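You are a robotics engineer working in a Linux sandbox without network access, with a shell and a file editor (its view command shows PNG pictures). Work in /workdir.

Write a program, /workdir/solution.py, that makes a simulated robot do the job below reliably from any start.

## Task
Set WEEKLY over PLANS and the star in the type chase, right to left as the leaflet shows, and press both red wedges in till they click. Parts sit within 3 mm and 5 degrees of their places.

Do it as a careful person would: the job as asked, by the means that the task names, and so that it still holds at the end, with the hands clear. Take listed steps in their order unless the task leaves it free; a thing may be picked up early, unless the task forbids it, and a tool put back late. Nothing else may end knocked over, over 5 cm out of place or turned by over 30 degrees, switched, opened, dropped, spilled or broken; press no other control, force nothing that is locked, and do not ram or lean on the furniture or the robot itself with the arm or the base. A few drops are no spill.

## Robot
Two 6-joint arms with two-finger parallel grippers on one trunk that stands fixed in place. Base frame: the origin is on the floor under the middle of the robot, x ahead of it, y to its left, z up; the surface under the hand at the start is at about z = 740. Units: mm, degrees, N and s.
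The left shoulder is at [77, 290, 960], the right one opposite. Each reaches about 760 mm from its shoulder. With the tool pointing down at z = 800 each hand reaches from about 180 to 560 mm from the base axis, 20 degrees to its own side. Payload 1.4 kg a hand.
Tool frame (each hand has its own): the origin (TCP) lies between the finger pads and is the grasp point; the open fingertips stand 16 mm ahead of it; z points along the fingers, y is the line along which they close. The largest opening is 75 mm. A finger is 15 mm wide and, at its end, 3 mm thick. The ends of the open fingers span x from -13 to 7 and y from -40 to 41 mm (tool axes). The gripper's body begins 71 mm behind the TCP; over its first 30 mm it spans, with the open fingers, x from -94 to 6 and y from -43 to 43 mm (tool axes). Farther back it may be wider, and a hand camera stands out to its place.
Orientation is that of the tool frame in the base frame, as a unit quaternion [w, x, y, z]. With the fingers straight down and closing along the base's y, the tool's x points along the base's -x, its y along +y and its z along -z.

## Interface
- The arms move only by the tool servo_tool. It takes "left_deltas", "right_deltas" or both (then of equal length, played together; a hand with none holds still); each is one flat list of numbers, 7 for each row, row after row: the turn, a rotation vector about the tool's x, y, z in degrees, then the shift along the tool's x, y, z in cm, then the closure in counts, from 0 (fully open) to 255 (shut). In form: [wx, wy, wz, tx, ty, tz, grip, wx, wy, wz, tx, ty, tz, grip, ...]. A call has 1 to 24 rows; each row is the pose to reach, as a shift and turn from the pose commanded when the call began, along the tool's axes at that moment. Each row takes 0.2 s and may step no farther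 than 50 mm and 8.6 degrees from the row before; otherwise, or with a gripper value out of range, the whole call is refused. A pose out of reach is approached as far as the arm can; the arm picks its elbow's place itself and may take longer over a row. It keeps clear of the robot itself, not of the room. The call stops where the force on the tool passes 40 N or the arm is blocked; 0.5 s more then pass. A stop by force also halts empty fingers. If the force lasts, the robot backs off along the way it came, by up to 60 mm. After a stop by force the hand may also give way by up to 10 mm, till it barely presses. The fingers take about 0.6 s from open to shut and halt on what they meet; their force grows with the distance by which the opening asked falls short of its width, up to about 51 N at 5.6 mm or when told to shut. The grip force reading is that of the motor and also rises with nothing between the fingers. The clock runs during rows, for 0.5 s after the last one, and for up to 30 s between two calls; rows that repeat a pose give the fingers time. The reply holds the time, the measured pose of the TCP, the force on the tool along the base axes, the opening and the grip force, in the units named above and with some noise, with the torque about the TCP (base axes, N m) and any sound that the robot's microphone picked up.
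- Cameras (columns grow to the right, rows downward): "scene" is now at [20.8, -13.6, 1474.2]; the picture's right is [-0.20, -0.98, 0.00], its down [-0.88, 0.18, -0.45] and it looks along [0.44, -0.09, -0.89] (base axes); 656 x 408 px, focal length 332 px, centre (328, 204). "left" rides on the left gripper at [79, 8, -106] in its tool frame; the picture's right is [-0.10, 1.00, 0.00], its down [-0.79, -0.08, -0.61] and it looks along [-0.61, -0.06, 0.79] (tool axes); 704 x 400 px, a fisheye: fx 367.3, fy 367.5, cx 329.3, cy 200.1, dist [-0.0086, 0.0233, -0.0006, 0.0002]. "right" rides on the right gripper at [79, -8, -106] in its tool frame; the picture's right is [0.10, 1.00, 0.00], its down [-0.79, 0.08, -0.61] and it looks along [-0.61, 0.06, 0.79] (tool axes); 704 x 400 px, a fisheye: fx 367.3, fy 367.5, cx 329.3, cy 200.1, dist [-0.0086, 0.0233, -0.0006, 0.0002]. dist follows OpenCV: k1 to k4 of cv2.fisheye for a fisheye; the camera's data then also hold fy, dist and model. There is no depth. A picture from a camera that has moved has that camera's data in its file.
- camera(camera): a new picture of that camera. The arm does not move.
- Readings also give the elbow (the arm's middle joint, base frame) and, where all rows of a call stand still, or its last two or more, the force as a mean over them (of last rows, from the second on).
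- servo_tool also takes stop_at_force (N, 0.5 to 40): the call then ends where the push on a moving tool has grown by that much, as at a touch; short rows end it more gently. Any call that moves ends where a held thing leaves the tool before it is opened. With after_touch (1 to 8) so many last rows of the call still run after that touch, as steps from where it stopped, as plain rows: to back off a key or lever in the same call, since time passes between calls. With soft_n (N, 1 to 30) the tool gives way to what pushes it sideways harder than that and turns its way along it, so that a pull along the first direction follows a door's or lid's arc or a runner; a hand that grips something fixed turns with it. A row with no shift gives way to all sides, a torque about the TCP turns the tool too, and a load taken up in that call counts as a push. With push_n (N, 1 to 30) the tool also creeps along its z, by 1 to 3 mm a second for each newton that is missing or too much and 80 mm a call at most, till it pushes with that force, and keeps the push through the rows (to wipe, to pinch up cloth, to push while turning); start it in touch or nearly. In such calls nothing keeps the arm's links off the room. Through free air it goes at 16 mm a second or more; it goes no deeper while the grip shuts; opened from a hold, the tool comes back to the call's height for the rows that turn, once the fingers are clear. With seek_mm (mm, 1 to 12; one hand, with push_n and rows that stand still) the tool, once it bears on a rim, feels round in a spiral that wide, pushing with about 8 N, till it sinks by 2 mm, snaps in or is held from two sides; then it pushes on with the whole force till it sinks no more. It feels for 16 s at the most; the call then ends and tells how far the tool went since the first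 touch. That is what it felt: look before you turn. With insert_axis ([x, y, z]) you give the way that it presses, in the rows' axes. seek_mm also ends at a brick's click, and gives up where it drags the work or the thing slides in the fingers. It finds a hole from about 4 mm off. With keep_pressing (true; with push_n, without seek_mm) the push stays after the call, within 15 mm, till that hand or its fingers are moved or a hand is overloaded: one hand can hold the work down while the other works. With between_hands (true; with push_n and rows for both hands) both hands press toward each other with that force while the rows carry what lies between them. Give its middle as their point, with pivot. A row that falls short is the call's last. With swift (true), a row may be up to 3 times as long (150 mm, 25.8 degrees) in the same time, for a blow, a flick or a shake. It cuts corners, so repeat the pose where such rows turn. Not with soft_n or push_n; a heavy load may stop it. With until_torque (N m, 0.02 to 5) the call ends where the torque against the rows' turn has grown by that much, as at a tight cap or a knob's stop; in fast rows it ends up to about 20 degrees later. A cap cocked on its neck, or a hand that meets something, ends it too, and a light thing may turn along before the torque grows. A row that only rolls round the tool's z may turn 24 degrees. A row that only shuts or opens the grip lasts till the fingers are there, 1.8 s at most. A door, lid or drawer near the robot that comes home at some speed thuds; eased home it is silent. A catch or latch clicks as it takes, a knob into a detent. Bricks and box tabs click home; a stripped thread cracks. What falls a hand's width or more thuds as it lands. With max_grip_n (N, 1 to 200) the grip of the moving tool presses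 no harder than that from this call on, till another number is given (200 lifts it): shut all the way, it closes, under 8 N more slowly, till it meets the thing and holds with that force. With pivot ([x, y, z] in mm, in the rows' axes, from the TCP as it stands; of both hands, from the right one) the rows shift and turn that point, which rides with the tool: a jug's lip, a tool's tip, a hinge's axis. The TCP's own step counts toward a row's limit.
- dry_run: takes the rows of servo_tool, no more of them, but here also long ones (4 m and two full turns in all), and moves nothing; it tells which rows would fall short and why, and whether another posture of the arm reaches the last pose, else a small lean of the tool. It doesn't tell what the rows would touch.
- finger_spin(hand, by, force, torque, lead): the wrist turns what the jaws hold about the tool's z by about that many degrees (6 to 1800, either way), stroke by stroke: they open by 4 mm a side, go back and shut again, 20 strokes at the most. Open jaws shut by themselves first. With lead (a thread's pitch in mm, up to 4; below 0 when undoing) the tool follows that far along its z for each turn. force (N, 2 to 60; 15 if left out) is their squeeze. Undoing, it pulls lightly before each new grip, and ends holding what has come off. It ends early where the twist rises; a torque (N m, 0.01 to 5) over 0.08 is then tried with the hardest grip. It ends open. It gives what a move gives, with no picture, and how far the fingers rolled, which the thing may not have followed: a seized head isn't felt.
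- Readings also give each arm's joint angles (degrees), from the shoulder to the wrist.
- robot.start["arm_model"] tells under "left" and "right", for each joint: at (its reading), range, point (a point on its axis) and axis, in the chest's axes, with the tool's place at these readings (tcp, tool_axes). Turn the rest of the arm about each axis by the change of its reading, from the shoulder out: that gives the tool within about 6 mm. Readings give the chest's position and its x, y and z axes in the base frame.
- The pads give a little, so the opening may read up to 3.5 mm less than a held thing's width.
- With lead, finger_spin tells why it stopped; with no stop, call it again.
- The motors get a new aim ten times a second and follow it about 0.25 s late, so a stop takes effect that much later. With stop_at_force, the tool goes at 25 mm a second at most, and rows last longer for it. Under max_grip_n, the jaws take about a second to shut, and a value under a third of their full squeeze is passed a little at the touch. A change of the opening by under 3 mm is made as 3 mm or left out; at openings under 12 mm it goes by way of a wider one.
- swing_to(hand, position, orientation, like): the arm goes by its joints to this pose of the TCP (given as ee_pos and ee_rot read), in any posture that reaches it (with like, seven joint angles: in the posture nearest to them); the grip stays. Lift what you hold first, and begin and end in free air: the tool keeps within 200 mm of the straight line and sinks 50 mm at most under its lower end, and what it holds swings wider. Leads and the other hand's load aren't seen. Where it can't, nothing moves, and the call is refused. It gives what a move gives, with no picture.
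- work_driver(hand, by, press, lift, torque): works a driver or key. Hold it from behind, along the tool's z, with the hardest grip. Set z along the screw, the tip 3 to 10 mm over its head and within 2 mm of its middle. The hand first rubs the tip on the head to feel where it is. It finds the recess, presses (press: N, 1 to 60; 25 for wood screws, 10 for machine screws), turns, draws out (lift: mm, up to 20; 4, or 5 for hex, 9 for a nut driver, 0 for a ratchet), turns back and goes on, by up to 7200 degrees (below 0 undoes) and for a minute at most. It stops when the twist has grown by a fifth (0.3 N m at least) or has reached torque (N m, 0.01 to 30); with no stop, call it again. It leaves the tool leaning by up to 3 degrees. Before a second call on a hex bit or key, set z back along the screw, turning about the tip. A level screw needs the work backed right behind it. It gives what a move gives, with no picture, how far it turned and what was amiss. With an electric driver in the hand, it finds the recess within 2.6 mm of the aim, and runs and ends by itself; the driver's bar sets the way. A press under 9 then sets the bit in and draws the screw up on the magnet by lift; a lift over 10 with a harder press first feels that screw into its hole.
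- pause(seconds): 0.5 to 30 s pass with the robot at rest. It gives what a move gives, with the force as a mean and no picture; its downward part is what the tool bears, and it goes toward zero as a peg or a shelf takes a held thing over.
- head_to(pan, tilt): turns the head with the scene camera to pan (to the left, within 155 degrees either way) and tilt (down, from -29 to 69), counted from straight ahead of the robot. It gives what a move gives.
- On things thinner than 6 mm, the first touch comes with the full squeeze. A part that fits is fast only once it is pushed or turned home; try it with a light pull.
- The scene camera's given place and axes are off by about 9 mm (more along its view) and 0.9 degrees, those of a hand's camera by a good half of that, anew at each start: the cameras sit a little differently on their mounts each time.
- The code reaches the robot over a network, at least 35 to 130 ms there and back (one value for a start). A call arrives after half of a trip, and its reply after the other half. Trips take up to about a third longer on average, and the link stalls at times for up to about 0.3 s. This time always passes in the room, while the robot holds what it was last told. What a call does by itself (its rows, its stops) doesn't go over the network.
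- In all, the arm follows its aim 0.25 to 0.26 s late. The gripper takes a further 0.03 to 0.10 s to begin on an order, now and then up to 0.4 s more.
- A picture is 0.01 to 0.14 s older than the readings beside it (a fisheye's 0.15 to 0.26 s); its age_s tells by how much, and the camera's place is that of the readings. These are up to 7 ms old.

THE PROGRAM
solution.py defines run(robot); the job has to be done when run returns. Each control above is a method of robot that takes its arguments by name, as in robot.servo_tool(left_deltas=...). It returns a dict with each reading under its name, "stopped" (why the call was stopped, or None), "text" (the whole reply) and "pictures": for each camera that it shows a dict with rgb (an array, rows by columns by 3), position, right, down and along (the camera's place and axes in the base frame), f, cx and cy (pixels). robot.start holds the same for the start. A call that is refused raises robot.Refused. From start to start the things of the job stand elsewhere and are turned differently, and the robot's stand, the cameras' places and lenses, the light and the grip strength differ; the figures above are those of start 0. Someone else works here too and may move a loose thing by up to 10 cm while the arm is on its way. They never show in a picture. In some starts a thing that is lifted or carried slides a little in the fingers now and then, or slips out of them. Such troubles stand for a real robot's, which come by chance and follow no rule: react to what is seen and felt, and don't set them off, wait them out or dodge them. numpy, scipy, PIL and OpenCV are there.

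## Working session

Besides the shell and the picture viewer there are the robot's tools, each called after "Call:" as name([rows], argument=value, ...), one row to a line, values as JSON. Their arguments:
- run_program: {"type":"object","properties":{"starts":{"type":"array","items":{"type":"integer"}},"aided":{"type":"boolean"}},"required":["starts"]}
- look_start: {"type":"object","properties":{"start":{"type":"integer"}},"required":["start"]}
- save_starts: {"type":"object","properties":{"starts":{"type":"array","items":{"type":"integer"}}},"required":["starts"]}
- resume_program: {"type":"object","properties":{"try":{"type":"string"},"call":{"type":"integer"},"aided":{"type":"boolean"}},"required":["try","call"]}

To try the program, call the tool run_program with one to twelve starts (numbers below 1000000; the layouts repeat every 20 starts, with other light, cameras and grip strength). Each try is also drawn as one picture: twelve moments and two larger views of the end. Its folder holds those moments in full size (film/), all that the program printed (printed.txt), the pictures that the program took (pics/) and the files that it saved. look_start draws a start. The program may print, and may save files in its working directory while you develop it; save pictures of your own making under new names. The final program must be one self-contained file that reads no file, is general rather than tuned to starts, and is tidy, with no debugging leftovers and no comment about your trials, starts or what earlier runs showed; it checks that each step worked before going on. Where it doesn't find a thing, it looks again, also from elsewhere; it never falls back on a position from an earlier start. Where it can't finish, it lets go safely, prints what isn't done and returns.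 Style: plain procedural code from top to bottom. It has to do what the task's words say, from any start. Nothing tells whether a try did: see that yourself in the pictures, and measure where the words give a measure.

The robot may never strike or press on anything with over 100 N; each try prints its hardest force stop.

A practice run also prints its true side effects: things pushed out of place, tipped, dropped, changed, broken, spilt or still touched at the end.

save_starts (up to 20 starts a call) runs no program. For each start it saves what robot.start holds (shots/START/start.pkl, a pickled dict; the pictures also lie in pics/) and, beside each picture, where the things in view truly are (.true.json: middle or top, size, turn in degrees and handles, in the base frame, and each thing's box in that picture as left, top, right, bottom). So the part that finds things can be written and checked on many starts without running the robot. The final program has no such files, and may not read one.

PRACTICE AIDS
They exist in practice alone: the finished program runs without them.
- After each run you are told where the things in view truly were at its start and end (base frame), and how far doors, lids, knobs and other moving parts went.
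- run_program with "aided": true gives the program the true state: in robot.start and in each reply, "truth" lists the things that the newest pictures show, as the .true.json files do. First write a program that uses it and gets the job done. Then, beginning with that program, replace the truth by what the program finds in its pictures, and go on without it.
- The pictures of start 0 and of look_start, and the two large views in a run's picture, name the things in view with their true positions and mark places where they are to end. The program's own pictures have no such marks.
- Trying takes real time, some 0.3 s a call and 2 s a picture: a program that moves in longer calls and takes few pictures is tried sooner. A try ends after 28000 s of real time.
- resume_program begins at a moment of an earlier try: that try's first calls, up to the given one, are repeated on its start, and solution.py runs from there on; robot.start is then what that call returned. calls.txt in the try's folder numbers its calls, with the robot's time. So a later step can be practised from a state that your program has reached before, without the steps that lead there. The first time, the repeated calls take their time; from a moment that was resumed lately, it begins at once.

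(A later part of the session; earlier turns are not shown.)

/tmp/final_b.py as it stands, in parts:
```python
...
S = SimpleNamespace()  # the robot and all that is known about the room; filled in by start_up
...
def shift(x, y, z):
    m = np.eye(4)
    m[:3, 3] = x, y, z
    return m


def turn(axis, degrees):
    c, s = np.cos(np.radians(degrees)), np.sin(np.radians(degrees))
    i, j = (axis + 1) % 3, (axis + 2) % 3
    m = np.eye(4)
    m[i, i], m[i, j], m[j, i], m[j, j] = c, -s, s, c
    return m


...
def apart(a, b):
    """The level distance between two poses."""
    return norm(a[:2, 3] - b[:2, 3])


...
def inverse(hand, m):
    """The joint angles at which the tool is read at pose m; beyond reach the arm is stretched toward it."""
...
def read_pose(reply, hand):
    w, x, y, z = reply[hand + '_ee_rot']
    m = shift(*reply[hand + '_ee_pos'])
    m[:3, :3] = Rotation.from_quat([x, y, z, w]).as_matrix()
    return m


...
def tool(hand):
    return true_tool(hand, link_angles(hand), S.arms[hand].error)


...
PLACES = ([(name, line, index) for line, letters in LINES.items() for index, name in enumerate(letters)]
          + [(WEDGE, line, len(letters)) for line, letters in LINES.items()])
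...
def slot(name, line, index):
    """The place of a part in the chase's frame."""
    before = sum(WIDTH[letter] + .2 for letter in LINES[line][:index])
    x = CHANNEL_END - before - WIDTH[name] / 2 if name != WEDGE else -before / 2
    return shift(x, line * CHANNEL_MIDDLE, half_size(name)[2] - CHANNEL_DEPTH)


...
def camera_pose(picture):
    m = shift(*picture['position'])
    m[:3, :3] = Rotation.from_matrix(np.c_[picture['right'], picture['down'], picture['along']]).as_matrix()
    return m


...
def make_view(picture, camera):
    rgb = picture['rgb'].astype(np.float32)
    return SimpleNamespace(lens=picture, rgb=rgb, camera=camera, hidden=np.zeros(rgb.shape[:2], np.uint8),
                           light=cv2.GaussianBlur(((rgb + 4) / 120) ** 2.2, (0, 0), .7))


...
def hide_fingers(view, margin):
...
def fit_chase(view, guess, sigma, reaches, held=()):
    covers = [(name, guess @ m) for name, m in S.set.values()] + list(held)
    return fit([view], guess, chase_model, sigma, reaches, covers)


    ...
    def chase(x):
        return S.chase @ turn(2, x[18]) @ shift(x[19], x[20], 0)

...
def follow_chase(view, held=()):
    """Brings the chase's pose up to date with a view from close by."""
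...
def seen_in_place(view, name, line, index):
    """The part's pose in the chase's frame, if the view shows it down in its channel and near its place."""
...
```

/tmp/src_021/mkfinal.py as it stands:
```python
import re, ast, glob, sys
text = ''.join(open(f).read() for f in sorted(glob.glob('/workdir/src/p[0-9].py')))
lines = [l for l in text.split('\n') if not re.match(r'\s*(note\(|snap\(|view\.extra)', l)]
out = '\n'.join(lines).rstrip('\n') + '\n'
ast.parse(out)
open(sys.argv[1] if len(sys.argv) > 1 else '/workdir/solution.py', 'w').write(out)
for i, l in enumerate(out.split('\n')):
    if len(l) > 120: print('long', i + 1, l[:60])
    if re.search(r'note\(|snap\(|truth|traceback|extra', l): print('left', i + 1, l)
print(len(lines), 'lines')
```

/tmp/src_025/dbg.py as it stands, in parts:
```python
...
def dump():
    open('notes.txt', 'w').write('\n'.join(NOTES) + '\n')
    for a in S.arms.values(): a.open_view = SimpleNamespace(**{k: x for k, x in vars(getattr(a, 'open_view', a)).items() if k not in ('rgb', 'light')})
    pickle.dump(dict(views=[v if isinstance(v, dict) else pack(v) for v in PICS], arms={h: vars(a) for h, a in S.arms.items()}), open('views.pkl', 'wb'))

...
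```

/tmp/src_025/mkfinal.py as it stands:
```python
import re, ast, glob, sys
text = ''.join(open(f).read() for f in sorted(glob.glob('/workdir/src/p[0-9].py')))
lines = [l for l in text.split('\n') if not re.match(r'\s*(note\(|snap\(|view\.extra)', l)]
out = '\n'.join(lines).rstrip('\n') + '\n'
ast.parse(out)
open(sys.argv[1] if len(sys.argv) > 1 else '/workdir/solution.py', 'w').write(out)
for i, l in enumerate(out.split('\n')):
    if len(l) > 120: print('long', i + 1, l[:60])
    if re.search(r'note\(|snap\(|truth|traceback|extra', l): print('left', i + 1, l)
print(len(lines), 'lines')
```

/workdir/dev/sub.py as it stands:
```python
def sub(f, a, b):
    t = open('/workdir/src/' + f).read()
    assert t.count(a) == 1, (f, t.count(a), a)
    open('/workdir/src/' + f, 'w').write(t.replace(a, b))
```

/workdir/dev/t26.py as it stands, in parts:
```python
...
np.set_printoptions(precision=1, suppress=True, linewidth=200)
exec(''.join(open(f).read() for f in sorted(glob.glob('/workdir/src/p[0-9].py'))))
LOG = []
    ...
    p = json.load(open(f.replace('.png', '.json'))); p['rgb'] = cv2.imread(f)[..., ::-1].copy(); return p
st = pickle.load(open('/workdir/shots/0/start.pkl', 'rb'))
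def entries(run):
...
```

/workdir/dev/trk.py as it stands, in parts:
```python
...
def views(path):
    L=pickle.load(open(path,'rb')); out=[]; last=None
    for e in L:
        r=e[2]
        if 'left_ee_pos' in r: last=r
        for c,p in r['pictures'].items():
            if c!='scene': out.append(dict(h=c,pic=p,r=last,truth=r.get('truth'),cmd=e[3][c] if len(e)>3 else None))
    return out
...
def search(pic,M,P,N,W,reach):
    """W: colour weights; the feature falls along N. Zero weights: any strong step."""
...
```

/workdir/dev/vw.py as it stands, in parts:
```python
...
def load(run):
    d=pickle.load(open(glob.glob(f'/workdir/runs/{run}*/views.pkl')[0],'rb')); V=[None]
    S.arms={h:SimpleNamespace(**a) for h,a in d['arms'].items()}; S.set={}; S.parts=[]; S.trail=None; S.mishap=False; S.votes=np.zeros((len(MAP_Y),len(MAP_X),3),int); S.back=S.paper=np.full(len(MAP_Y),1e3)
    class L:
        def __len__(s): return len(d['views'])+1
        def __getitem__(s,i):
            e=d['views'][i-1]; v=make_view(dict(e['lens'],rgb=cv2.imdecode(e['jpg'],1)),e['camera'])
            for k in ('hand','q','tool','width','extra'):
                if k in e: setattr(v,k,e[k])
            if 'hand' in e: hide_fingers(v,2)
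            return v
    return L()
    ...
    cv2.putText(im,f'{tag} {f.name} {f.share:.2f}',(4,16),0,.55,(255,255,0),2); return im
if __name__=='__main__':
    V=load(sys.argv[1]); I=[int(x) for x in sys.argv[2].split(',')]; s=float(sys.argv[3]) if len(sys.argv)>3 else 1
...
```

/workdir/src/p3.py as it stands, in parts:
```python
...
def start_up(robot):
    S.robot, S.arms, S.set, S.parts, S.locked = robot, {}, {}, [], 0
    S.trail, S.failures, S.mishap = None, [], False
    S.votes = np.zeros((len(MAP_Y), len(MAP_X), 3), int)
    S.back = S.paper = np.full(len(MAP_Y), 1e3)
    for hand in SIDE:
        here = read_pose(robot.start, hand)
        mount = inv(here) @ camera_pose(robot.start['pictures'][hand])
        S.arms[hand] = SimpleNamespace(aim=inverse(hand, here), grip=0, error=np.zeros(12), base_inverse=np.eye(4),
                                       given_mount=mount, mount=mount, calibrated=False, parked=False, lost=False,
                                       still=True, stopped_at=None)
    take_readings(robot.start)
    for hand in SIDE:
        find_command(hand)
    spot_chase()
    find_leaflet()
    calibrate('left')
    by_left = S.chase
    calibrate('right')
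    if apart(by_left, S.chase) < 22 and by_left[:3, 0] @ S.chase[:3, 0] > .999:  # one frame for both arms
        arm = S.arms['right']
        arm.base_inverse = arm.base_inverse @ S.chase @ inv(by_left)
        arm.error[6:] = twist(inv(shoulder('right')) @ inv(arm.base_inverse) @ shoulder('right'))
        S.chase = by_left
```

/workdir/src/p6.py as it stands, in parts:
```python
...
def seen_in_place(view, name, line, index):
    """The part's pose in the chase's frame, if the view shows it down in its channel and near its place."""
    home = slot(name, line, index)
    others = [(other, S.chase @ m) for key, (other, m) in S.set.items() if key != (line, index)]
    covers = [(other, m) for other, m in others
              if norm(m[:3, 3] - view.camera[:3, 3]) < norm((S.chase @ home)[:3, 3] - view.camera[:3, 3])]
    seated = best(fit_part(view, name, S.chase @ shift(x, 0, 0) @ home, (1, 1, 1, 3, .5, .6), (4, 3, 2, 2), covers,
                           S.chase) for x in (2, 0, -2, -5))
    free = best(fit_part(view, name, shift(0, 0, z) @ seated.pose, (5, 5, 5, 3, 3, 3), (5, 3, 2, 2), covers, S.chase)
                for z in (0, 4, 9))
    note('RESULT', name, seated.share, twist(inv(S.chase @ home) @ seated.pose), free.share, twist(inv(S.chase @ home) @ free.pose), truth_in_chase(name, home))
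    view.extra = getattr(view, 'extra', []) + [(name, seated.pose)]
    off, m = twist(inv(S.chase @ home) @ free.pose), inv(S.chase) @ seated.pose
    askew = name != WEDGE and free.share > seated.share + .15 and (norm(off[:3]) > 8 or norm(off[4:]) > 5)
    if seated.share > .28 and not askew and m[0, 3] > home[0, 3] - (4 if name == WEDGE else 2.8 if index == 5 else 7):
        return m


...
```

```bash
cd /workdir; tail -12 runs/027_start110/calls.txt; python3 - <<'E'
import cv2,glob,numpy as np
fs=sorted(glob.glob('/workdir/runs/027_start110/pics/*.png'),key=lambda f:int(f.split('/')[-1].split('_')[0]))
print(fs[-4:])
ims=[]
for f in fs[-2:]:
    im=cv2.imread(f); im=(255*(im/255.)**.7).astype(np.uint8)
    ims.append(cv2.resize(im[0:260,160:520],None,fx=2,fy=2,interpolation=cv2.INTER_CUBIC))
cv2.imwrite('/workdir/v/a.png',np.hstack(ims))
E
```

```text
459 902.3 s servo_tool
460 903.9 s servo_tool
461 905.5 s servo_tool
462 906.9 s servo_tool
463 909.2 s servo_tool
464 913.9 s servo_tool
465 915.5 s servo_tool
466 915.6 s camera
467 919.0 s servo_tool
468 919.0 s camera
469 922.9 s servo_tool
470 926.1 s servo_tool
['/workdir/runs/027_start110/pics/493_left.png', '/workdir/runs/027_start110/pics/501_left.png', '/workdir/runs/027_start110/pics/517_left.png', '/workdir/runs/027_start110/pics/519_left.png']
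```

View /workdir/v/a.png

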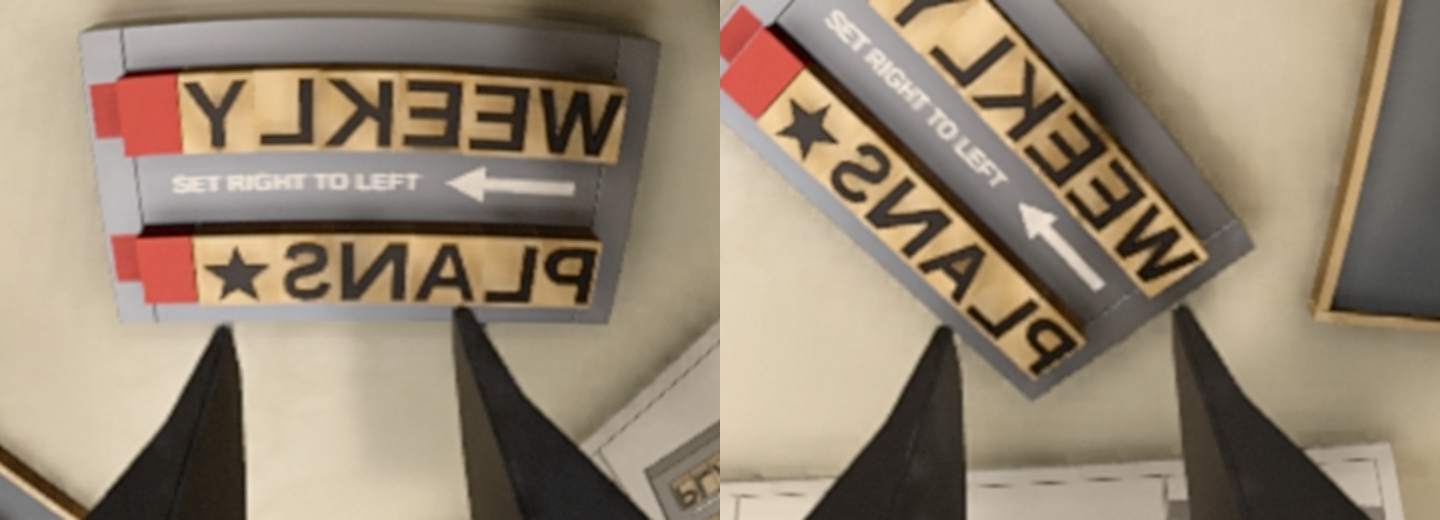

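```bash
cd /workdir/dev; cat > t27.py <<'E'
import sys, json, glob, cv2, pickle, os, numpy as np
np.set_printoptions(precision=1, suppress=True, linewidth=200)
exec(''.join(open(f).read() for f in sorted(glob.glob('/workdir/src/p[0-9].py'))))
LOG = []
def note(*a): LOG.append(a)
def truth_in_chase(*a): return ''
def pic(f):
    p = json.load(open(f.replace('.png', '.json'))); p['rgb'] = cv2.imread(f)[..., ::-1].copy(); return p
st = pickle.load(open('/workdir/shots/0/start.pkl', 'rb'))
def load(f, guess):
    hand = f.split('_')[-1][:-4]; p = pic(f)
    view = make_view(p, camera_pose(p)); view.hand, view.width = hand, 40
    view.tool = view.camera @ inv(inv(read_pose(st, hand)) @ camera_pose(st['pictures'][hand])); hide_fingers(view, 6)
    S.set = {(l, i): (n, slot(n, l, i)) for n, l, i in PLACES}
    fits = [fit_chase(view, guess @ shift(x, y, 0) @ turn(2, a), (6, 6, 10, 20, 20, 20), (10, 7, 4, 3, 2, 2)) for x in (-12, 0, 12) for y in (-12, 0, 12) for a in (-4, 0, 4)]
    S.chase = max(fits, key=lambda f: f.points).pose
    LOG.clear(); ok = follow_chase(view); print(f[-14:], ok, LOG[-1])
    return view
if __name__ == '__main__':
  for f in sys.argv[2:]:
    x, y, a = eval(sys.argv[1]); view = load(f, shift(x, y, 760) @ turn(2, a))
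    for n, l, i in PLACES:
        m = seen_in_place(view, n, l, i); r = LOG[-1]
        print('  ', n, m is not None, '%.2f' % r[2], r[3], '%.2f' % r[4], r[5])
        if m is not None: S.set[l, i] = n, m
E
export OMP_NUM_THREADS=1; python3 t27.py 379,-5,39 ../runs/027_start110/pics/51[79]_left.png; cd ..; grep -h RESULT runs/02[125]_*/notes.txt | awk '{print $5, $6}' | sort -k2 -n | head -40 | tr '\n' ';'; grep -h RESULT runs/02[125]_*/notes.txt | wc -l
```

```text
s/517_left.png False ('chase', np.float64(0.43092572519825945), np.float64(117.31369687779377), array([-0., -0.,  0.,  0.,  0.,  0.]))
   W False 0.38 [-0.7  0.3  1.3  4.4  0.3 -0.5] 0.55 [-13.3  -0.7   0.6   5.2  -2.9  -4.2]
   E False 0.43 [-1.3  0.3 -0.1  4.2 -0.7  0.4] 0.71 [-12.7   5.1   0.3   4.6  -2.    2.2]
   E False 0.32 [-0.7  0.1  0.1  3.5 -0.5  0.3] 0.72 [-3.6  0.7  1.   4.4  0.8  7.3]
   K False 0.38 [ 0.4  0.1  0.3  4.2 -0.7  0.3] 0.58 [-3.3  7.6 -0.5  4.1  0.4  7.9]
   L False 0.23 [ 0.2  0.1 -0.2  2.8 -0.8  0.4] 0.75 [-11.6   4.    0.1   4.3  -0.9   9.9]
   Y False 0.29 [ 0.2  0.2  1.1 -1.5 -1.6  0.7] 0.65 [-9.3 12.1  0.3  0.8 -1.2 11.5]
   P True 0.47 [-0.8  0.5 -0.2  2.6  0.4 -0.3] 0.53 [-1.7  6.  -0.6  1.5  1.3  1.3]
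   L True 0.31 [ 0.2  0.5  0.4  3.4 -0.4  0.4] 0.39 [-9.6  0.4  3.2  3.2 -3.1 -1.6]
   A True 0.46 [ 0.9  0.  -0.8  3.  -1.2  0.8] 0.53 [-8.4  3.2 -0.4  2.6 -1.3  5.3]
   N False 0.25 [ 1.3  0.  -0.7  3.2 -1.6  1.3] 0.62 [-8.8  8.  -0.3  1.8 -1.6  8.5]
   S False 0.14 [-0.3  0.   0.  -4.3  0.7 -0.5] 0.19 [ 3.8  1.2 -3.4 -3.3  3.6  2.8]
   * False 0.11 [ 0.   0.1 -0.  -4.5  0.  -0. ] 0.19 [ 0.7 -1.1  2.8 -5.3  1.7 -0.7]
   wedge False 0.24 [-0.2 -0.1 -0.2 -6.5 -0.6  0.2] 0.46 [-5.7  5.7  0.4 -2.7 -2.6  8.7]
   wedge False 0.17 [-0.1 -0.1 -0.3 -5.8  0.  -0. ] 0.49 [ 0.2 11.6 -1.8 -5.  -3.5  9.9]
s/519_left.png False ('chase', np.float64(0.3921689609488794), np.float64(71.7076895512532), array([-0.1, -0. ,  0. , -0.6,  0.8,  1.4]))
   W False 0.08 [ 0.4 -0.1 -0.5 -1.5 -0.9  0.3] 0.10 [-0.3 -0.9 -1.3 -1.5 -0.1  4.1]
   E False 0.06 [ 0.2 -0.1 -0.3  1.9 -0.4  0.2] 0.14 [-2.2 -0.3 -0.5  1.6 -2.9  0.5]
   E False 0.08 [-0.2 -0.  -0.3  2.6  0.4 -0.1] 0.14 [-7.2  1.1 -3.3  3.5 -0.3  9.3]
   K False 0.07 [-0.3 -0.  -0.4  0.7  0.6 -0.2] 0.12 [-1.2  0.4 -1.9  1.3  1.7  3.8]
   L False 0.23 [-0.2 -0.1 -0.2 -0.3  0.3 -0.1] 0.28 [-0.9 -0.5 -2.4  0.   0.2 -0.1]
   Y False 0.00 [ 0. -0.  0.  2. -0.  0.] 0.00 [ 0.  0.  0.  2. -0.  0.]
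   P False 0.10 [-0.8  0.1  0.1  3.   0.8 -0.5] 0.18 [-7.1  3.6 -2.   6.   3.3  8.4]
   L False 0.06 [-0.  -0.   0.   0.3 -0.2  0.1] 0.22 [ 1.7  1.4 -3.   2.2 -1.9 12. ]
   A False 0.13 [ 0.   0.1 -0.  -4.6  0.  -0. ] 0.19 [ 8.1 -0.1 -0.3 -3.8 -1.7 12.4]
   N False 0.11 [-0.   0.2 -0.  -2.4  0.  -0. ] 0.20 [ 1.5 -0.2 -0.7 -2.8 -3.8  9. ]
   S False 0.10 [-0.2  0.  -0.2 -3.9 -0.2  0.1] 0.17 [-1.3 -0.3 -1.3 -3.8 -1.5  0.9]
   * False 0.17 [ 0.3 -0.  -0.1 -1.  -1.2  0.8] 0.24 [-7.5  3.2 -1.9 -1.7 -2.3  0.2]
   wedge False 0.00 [ 0. -0.  0.  2.  0.  0.] 0.00 [0. 0. 0. 2. 0. 0.]
   wedge False 0.23 [ 0.3  0.  -0.  -2.  -1.   0.7] 0.49 [-0.9  0.9 -1.3  0.2 -3.  10.7]
wedge 0.00;wedge 0.00;W 0.21;W 0.26;W 0.30;W 0.31;W 0.33;wedge 0.36;L 0.38;W 0.38;wedge 0.38;L 0.39;L 0.39;W 0.39;L 0.40;W 0.40;wedge 0.40;N 0.41;P 0.41;W 0.41;A 0.42;W 0.42;S 0.43;S 0.43;A 0.44;A 0.44;L 0.44;P 0.44;S 0.44;W 0.44;A 0.45;P 0.45;P 0.45;P 0.45;S 0.45;S 0.45;W 0.45;A 0.46;A 0.46;A 0.46;655
```

```bash
cd /workdir/dev; cat > t28.py <<'E'
import sys
args = sys.argv[1:]; sys.argv = ['', args[0]]
exec(open('t26.py').read())
def truth_in_chase(*a): return ''
fs = sorted(glob.glob(args[0] + '/pics/*.png'), key=lambda f: int(f.split('/')[-1].split('_')[0]))
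def load(f, x, y, a):
    hand = f.split('_')[-1][:-4]; p = pic(f); arm = S.arms[hand]
    arm.q = arm.aim = inverse(hand, camera_pose(p) @ inv(arm.given_mount))
    view = make_view(p, tool(hand) @ arm.mount); view.hand, view.tool, view.width = hand, tool(hand), 40; hide_fingers(view, 2)
    S.set = {(l, i): (n, slot(n, l, i)) for n, l, i in PLACES}
    S.chase = shift(x, y, 760) @ turn(2, a)
    LOG.clear(); ok = follow_chase(view); print(f[-14:], ok, LOG[-1])
    return view
for f in fs[-2:]:
    view = load(f, *eval(args[1]))
    for n, l, i in PLACES:
        m = seen_in_place(view, n, l, i); r = LOG[-1]
        print('  ', n, m is not None, '%.2f' % r[2], r[3], '%.2f' % r[4], r[5])
        if m is not None: S.set[l, i] = n, m
E
export OMP_NUM_THREADS=1; python3 t28.py ../runs/027_start110 379,-5,39
```

```text
027_start110
   l | worst 2.3 [(8, array([ 4.2,  0.8, -3.6]), array([22.5, -5.8, -1.2]))]
      [0.  0.4 1.7 1.9 2.2 2.1 2.2 2.3 2.1] [1.9 2.3 1.9 1.2 1.  0.6 1.3 0.9]
   r | worst 1.8 [(8, array([-1.9, -1.7, -1.3]), array([-1. ,  3.2,  1.6]))]
s/517_left.png True ('chase', np.float64(0.7117996572993615), np.float64(136.2588771419489), array([ 0.1, -0.1,  0.9,  2.4, -0.7,  2.3]))
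   W True 0.66 [-0.3 -0.2  0.2 -0.  -0.2  0.1] 0.74 [ 0.4 -1.6  0.6  0.8 -0.6 -1.8]
   E False 0.57 [-1.3  0.   0.1  0.2 -0.6  0.3] 0.72 [-11.6   2.1  -0.2   0.1  -2.7  -1. ]
   E True 0.58 [-1.6 -0.1 -0.1  0.4 -0.3  0.5] 0.70 [-3.2 -1.4 -0.1  0.2  0.1  3. ]
   K True 0.47 [-0.1 -0.1 -0.3  0.1 -0.3  0.3] 0.54 [-3.  -0.6 -0.3 -0.  -0.   3.3]
   L False 0.50 [-0.3  0.   0.  -0.2 -0.2  0.1] 0.65 [-6.1  2.2 -0.7 -0.3  1.2  7.4]
   Y True 0.70 [-0.9  0.   0.2 -0.7 -0.6  0.1] 0.76 [-2.   1.4  0.3 -1.1 -1.  -0.9]
   P True 0.59 [-0.5  0.1  0.2 -0.3  0.   0.1] 0.60 [-0.3  1.6  0.1 -1.7  1.6  3.2]
   L True 0.49 [-0.   0.2  0.2 -0.4 -0.2  0.1] 0.56 [-11.1   3.5  -2.9  -1.6  -0.3   2.6]
   A True 0.57 [-0.1  0.2  0.  -1.  -0.2  0.2] 0.57 [-8.3 -1.3 -0.5 -0.6 -2.1 -0.2]
   N True 0.52 [-0.3 -0.1  0.1 -0.8 -0.2  0.4] 0.58 [-8.7 -0.7 -0.8 -0.8 -1.4  1.5]
   S True 0.52 [ 0.2 -0.  -0.1 -0.4 -0.1  0. ] 0.53 [ 0.6  0.3 -0.5 -0.4 -0.2 -0.4]
   * True 0.65 [-0.4 -0.3 -0.  -0.1 -0.4  0.3] 0.62 [-8.1  2.6  0.  -1.2 -3.5 -3.1]
   wedge True 0.69 [ 0.   0.2 -0.1 -0.4 -0.4  0.2] 0.89 [-1.6  3.6 -0.   0.4  0.6  4.3]
   wedge True 0.64 [-0.1  0.2  0.1 -0.4 -0.2  0.2] 0.68 [ 0.9  2.3 -0.6  0.2  1.5  3.1]
s/519_left.png True ('chase', np.float64(0.734175632684794), np.float64(140.3123571046601), array([-0.1, -0.1,  1. ,  2. , -1.8,  1.1]))
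   W True 0.69 [ 0.2 -0.3  0.1  0.  -0.1  0.1] 0.64 [-6.6 -0.5 -1.2  0.4 -1.4 -0.5]
   E True 0.59 [ 0.2 -0.1  0.2  0.2 -0.2  0.4] 0.76 [-7.6  2.2 -0.  -0.4 -1.6  0.6]
   E True 0.55 [-0.8  0.   0.   0.4 -0.1  0.4] 0.76 [-7.5  1.7 -0.1  0.  -1.3  0.3]
   K True 0.60 [-0.1 -0.2 -0.5  0.1 -0.1  0.3] 0.66 [-0.8 -2.1 -0.4 -0.2  0.5  4. ]
   L True 0.67 [-0.4  0.1 -0.2  0.1 -0.1  0. ] 0.82 [-7.5  1.2 -0.8 -0.1 -1.1  0.2]
   Y False 0.84 [ 0.1 -0.1 -0.3 -9.4 -0.2  0.1] 0.86 [ 0.  -0.4 -1.7 -9.2 -0.1  0. ]
   P True 0.62 [ 0.   0.2  0.  -0.4 -0.2  0. ] 0.64 [-0.8  2.8 -0.5 -0.5 -0.5 -0.5]
   L True 0.52 [ 0.2  0.3 -0.1 -0.5 -0.2  0.1] 0.61 [-7.6  4.4 -3.4 -2.  -0.3  2.3]
   A True 0.54 [-0.1 -0.1  0.  -1.1 -0.2  0.2] 0.57 [-6.6  0.1 -1.1 -1.5 -0.7  1.8]
   N True 0.59 [ 0.1 -0.2 -0.1 -0.7 -0.2  0.1] 0.61 [-5.8  0.  -1.1 -1.  -1.1  0.9]
   S True 0.54 [-0.1  0.   0.1 -0.4 -0.  -0. ] 0.58 [-6.   0.9 -0.1 -0.2 -2.7 -3.5]
   * True 0.58 [-0.4 -0.1 -0.2 -0.2 -0.4  0.2] 0.67 [-5.7  0.1 -0.  -0.4 -2.5 -2.8]
   wedge False 0.00 [-0. -0. -0.  2.  0.  0.] 0.00 [-0. -0. -0.  2.  0.  0.]
   wedge True 0.70 [-0.7  0.1  0.1 -0.5 -0.1  0.2] 0.79 [-3.8  2.3 -0.  -1.1 -1.5 -1.5]
```

```bash
cd /workdir; grep -h RESULT runs/025_start50/notes.txt | head -2; python3 - <<'E'
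import glob,re,numpy as np
R=[]
for f in sorted(glob.glob('runs/0[12]*/notes.txt')):
    if int(f[5:8])<14: continue
    for l in open(f):
        m=re.search(r'p(\d+) RESULT (\S+) (\S+) \[(.*?)\] (\S+) \[(.*?)\] (?:T\[\[(.*?)\] tilt (\S+?)\])?',l)
        if not m: continue
        v=lambda s: np.array(s.split(),float)
        R.append((f[5:16],int(m[1]),m[2],float(m[3]),v(m[4]),float(m[5]),v(m[6]),v(m[7]) if m[7] else None,float(m[8]) if m[8] else None))
print(len(R))
np.set_printoptions(precision=1,suppress=True)
for r in R:
    run,p,n,s,sv,fr,fv,T,tilt=r
    askew=n!='wedge' and fr>s+.15 and (np.linalg.norm(fv[:3])>8 or np.linalg.norm(fv[4:])>5)
    bad=T is not None and (abs(T[3])>3 or tilt>3 or abs(T[2])>3)
    if askew or bad or s<.29: print(run,p,n,s,sv[3],fr,fv,'|',T,tilt,'ASKEW'*int(askew),'BAD'*int(bad))
E
```

```text
 241.3 #104 p34 RESULT W 0.48 [ 0.1  0.4 -0.   0.1  0.2  0. ] 0.49 [ 0.7  0.8 -0.2  0.   0.3 -0. ] T[[-0.   0.3 -0.1  0.5] tilt 0]
 315.9 #145 p39 RESULT E 0.53 [-0.1  0.3  0.2 -0.2 -0.2  0.4] 0.57 [-1.1 -1.4  0.3 -1.3 -0.5  2.3] T[[-0.  -0.1 -0.2  0.5] tilt 0]
1365
014_start10 52 Y 0.11 -0.6 0.13 [ 0.3 -1.4  2.1 -0.2  0.8  9.4] | [ 1.  -2.9 -0.5  4.5] 55.0  BAD
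014_start10 53 Y 0.16 -2.8 0.25 [11.3 -2.5  0.9 -2.2  0.2  7.2] | [ 1.  -2.9 -0.5  4.5] 55.0  BAD
015_start28 82 Y 0.27 0.4 0.25 [ 2.  -1.6 -1.7 -0.4 -0.5  2.3] | [ 1.  -1.6 -0.5 -0.5] 90.0  BAD
015_start28 82 * 0.22 -2.6 0.31 [-1.8  0.7 -1.5 -4.2 -0.3 10.5] | [-177.     1.    -0.5    1.5] 90.0  BAD
019_start44 99 wedge 0.0 2.0 0.33 [-0.4  0.   0.3  2.   0.9  4. ] | [-180.    -0.7    0.     0.5] 0.0  
019_start44 100 wedge 0.0 2.0 0.0 [-0.  0.  0.  2.  0.  0.] | [-180.    -0.2    0.3    0.5] 0.0  
019_start49 76 wedge 0.0 2.0 0.27 [ 0.1  0.3 -0.5  2.8  0.3  9.3] | [-0.  -0.3 -0.3  0.5] 0.0  
019_start53 56 P 0.4 -0.1 0.57 [-2.8  8.6  0.3 -0.9 -0.9  2.4] | [ 0.  -0.1  0.2  0.5] 0.0 ASKEW 
019_start54 91 wedge 0.0 2.0 0.0 [-0. -0. -0.  2.  0.  0.] | [ 1.  -0.4 -0.4  0.5] 0.0  
021_start44 126 wedge 0.0 2.0 0.25 [-0.4  0.   0.3  2.   0.9  8.9] | [-180.    -0.2   -0.8    0.5] 0.0  
025_start49 88 wedge 0.0 2.0 0.23 [-0.2  0.1  0.3  2.2  0.3  9.1] | [ 1.  -1.3 -0.7  0.5] 0.0  
025_start50 147 L 0.5 -0.1 0.7 [-5.8  3.8 -1.3 -0.4  1.4  7.6] | [-0.  -0.3  0.2  0.5] 0.0 ASKEW 
025_start63 51 W 0.26 -5.8 0.46 [ 2.8  0.3 -1.1 -9.  -0.1  6.9] | [-0.  -0.6  0.2  0.5] 0.0 ASKEW 
025_start63 54 W 0.3 -6.3 0.47 [ 6.4  2.9 -7.9 -7.6 -0.3 -0.1] | [-0.  -0.6  0.2  0.5] 0.0 ASKEW 
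025_start63 57 W 0.21 -5.6 0.35 [ 1.3  4.1  2.  -7.   1.2 -0.3] | [-0.  -0.6  0.2  0.5] 0.0  
```

```bash
cd /workdir/dev; cat > t29.py <<'E'
from vw import *
import vw, sys, pickle
LOG=[]
vw.note=lambda *a: LOG.append(a); vw.truth_in_chase=lambda *a: ''
out=[]
for run in sys.argv[2:]:
    V=load(run); d=pickle.load(open(glob.glob(f'/workdir/runs/{run}*/views.pkl')[0],'rb'))['views']
    for i,e in enumerate(d):
        ex=e.get('extra',[])
        if len(ex)<2 or ex[0][0]!='chase': continue
        v=V[i+1]; chase=ex[0][1]; seen=[x for x in ex[1:] if x[0] not in ('chase','wedge')]
        for name,m in seen[-1:] if len(seen)<3 else seen[::3]:
            k=min((p for p in PLACES if p[0]==name),key=lambda p: apart(chase@slot(*p),m)); n=PLACES.index(k)
            home=slot(*k)
            for tag,dm in ('ok',np.eye(4)),('up5',shift(0,0,5)),('up10',shift(0,2,10)),('tilt',shift(0,2,4)@turn(0,-18)),('pitch',shift(0,0,4)@turn(1,20)):
                S.chase=chase@home@inv(dm)@inv(home)
                S.set={(l,j):(nn,inv(S.chase)@chase@slot(nn,l,j)) for nn,l,j in (PLACES[:n+1] if len(seen)<3 else PLACES[:12])}
                seen_in_place(v,*k); r=LOG[-1]; out.append((tag,len(seen)>2,name,r[2],r[3],r[4],r[5]))
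pickle.dump(out,open(sys.argv[1],'wb'))
E
export OMP_NUM_THREADS=1; (python3 t29.py /tmp/o1.pkl 019_start53 025_start50 021_start57 019_start54 019_start42 &) ; python3 t29.py /tmp/o2.pkl 021_start66 019_start51 019_start56 022_start52 021_start59; sleep 30; python3 - <<'E'
import pickle,numpy as np
from numpy.linalg import norm
O=pickle.load(open('/tmp/o1.pkl','rb'))+pickle.load(open('/tmp/o2.pkl','rb'))
for wide in (False,True):
  for tag in ('ok','up5','up10','tilt','pitch'):
    R=[o for o in O if o[0]==tag and o[1]==wide]
    def rate(rule): return np.mean([o[3]<=.28 or o[4][3]<-7 or rule(o[3],o[5],o[6]) for o in R])
    geo=lambda v,a=8,b=5: norm(v[:3])>a or norm(v[4:])>b
    print(wide,tag,len(R),'share %.2f'%np.median([o[3] for o in R]),'none %.2f'%rate(lambda s,f,v:False),'old %.2f'%rate(lambda s,f,v:f>s+.15 and geo(v)),*['x%.1f %.2f'%(k,rate(lambda s,f,v:f>k*s and geo(v))) for k in (1.3,1.4,1.5,1.6)])
E
```

```text
False ok 125 share 0.63 none 0.01 old 0.02 x1.3 0.02 x1.4 0.02 x1.5 0.01 x1.6 0.01
False up5 125 share 0.43 none 0.07 old 0.73 x1.3 0.72 x1.4 0.62 x1.5 0.51 x1.6 0.37
False up10 125 share 0.28 none 0.54 old 0.92 x1.3 0.93 x1.4 0.92 x1.5 0.90 x1.6 0.86
False tilt 125 share 0.15 none 0.96 old 1.00 x1.3 1.00 x1.4 1.00 x1.5 1.00 x1.6 1.00
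False pitch 125 share 0.33 none 0.32 old 0.64 x1.3 0.65 x1.4 0.62 x1.5 0.57 x1.6 0.52
True ok 72 share 0.59 none 0.00 old 0.00 x1.3 0.00 x1.4 0.00 x1.5 0.00 x1.6 0.00
True up5 72 share 0.53 none 0.06 old 0.28 x1.3 0.21 x1.4 0.11 x1.5 0.10 x1.6 0.10
True up10 72 share 0.25 none 0.54 old 0.88 x1.3 0.85 x1.4 0.78 x1.5 0.74 x1.6 0.69
True tilt 72 share 0.23 none 0.68 old 0.99 x1.3 0.99 x1.4 0.99 x1.5 0.97 x1.6 0.97
True pitch 72 share 0.36 none 0.22 old 0.64 x1.3 0.75 x1.4 0.61 x1.5 0.53 x1.6 0.44
```

```bash
cd /workdir; python3 - <<'E'
import sys; sys.path.insert(0,'/workdir/dev')
from sub import sub
sub('p6.py', "free.share > seated.share + .15 and", "free.share > 1.5 * seated.share and")
t=open('/workdir/src/mkfinal.py').read().replace("traceback|extra'", "traceback|\\.extra'"); open('/workdir/src/mkfinal.py','w').write(t)
E
python3 src/mkfinal.py; cp solution.py /tmp/final_c.py; cp -r src /tmp/src_028
```

```text
1932 lines
```

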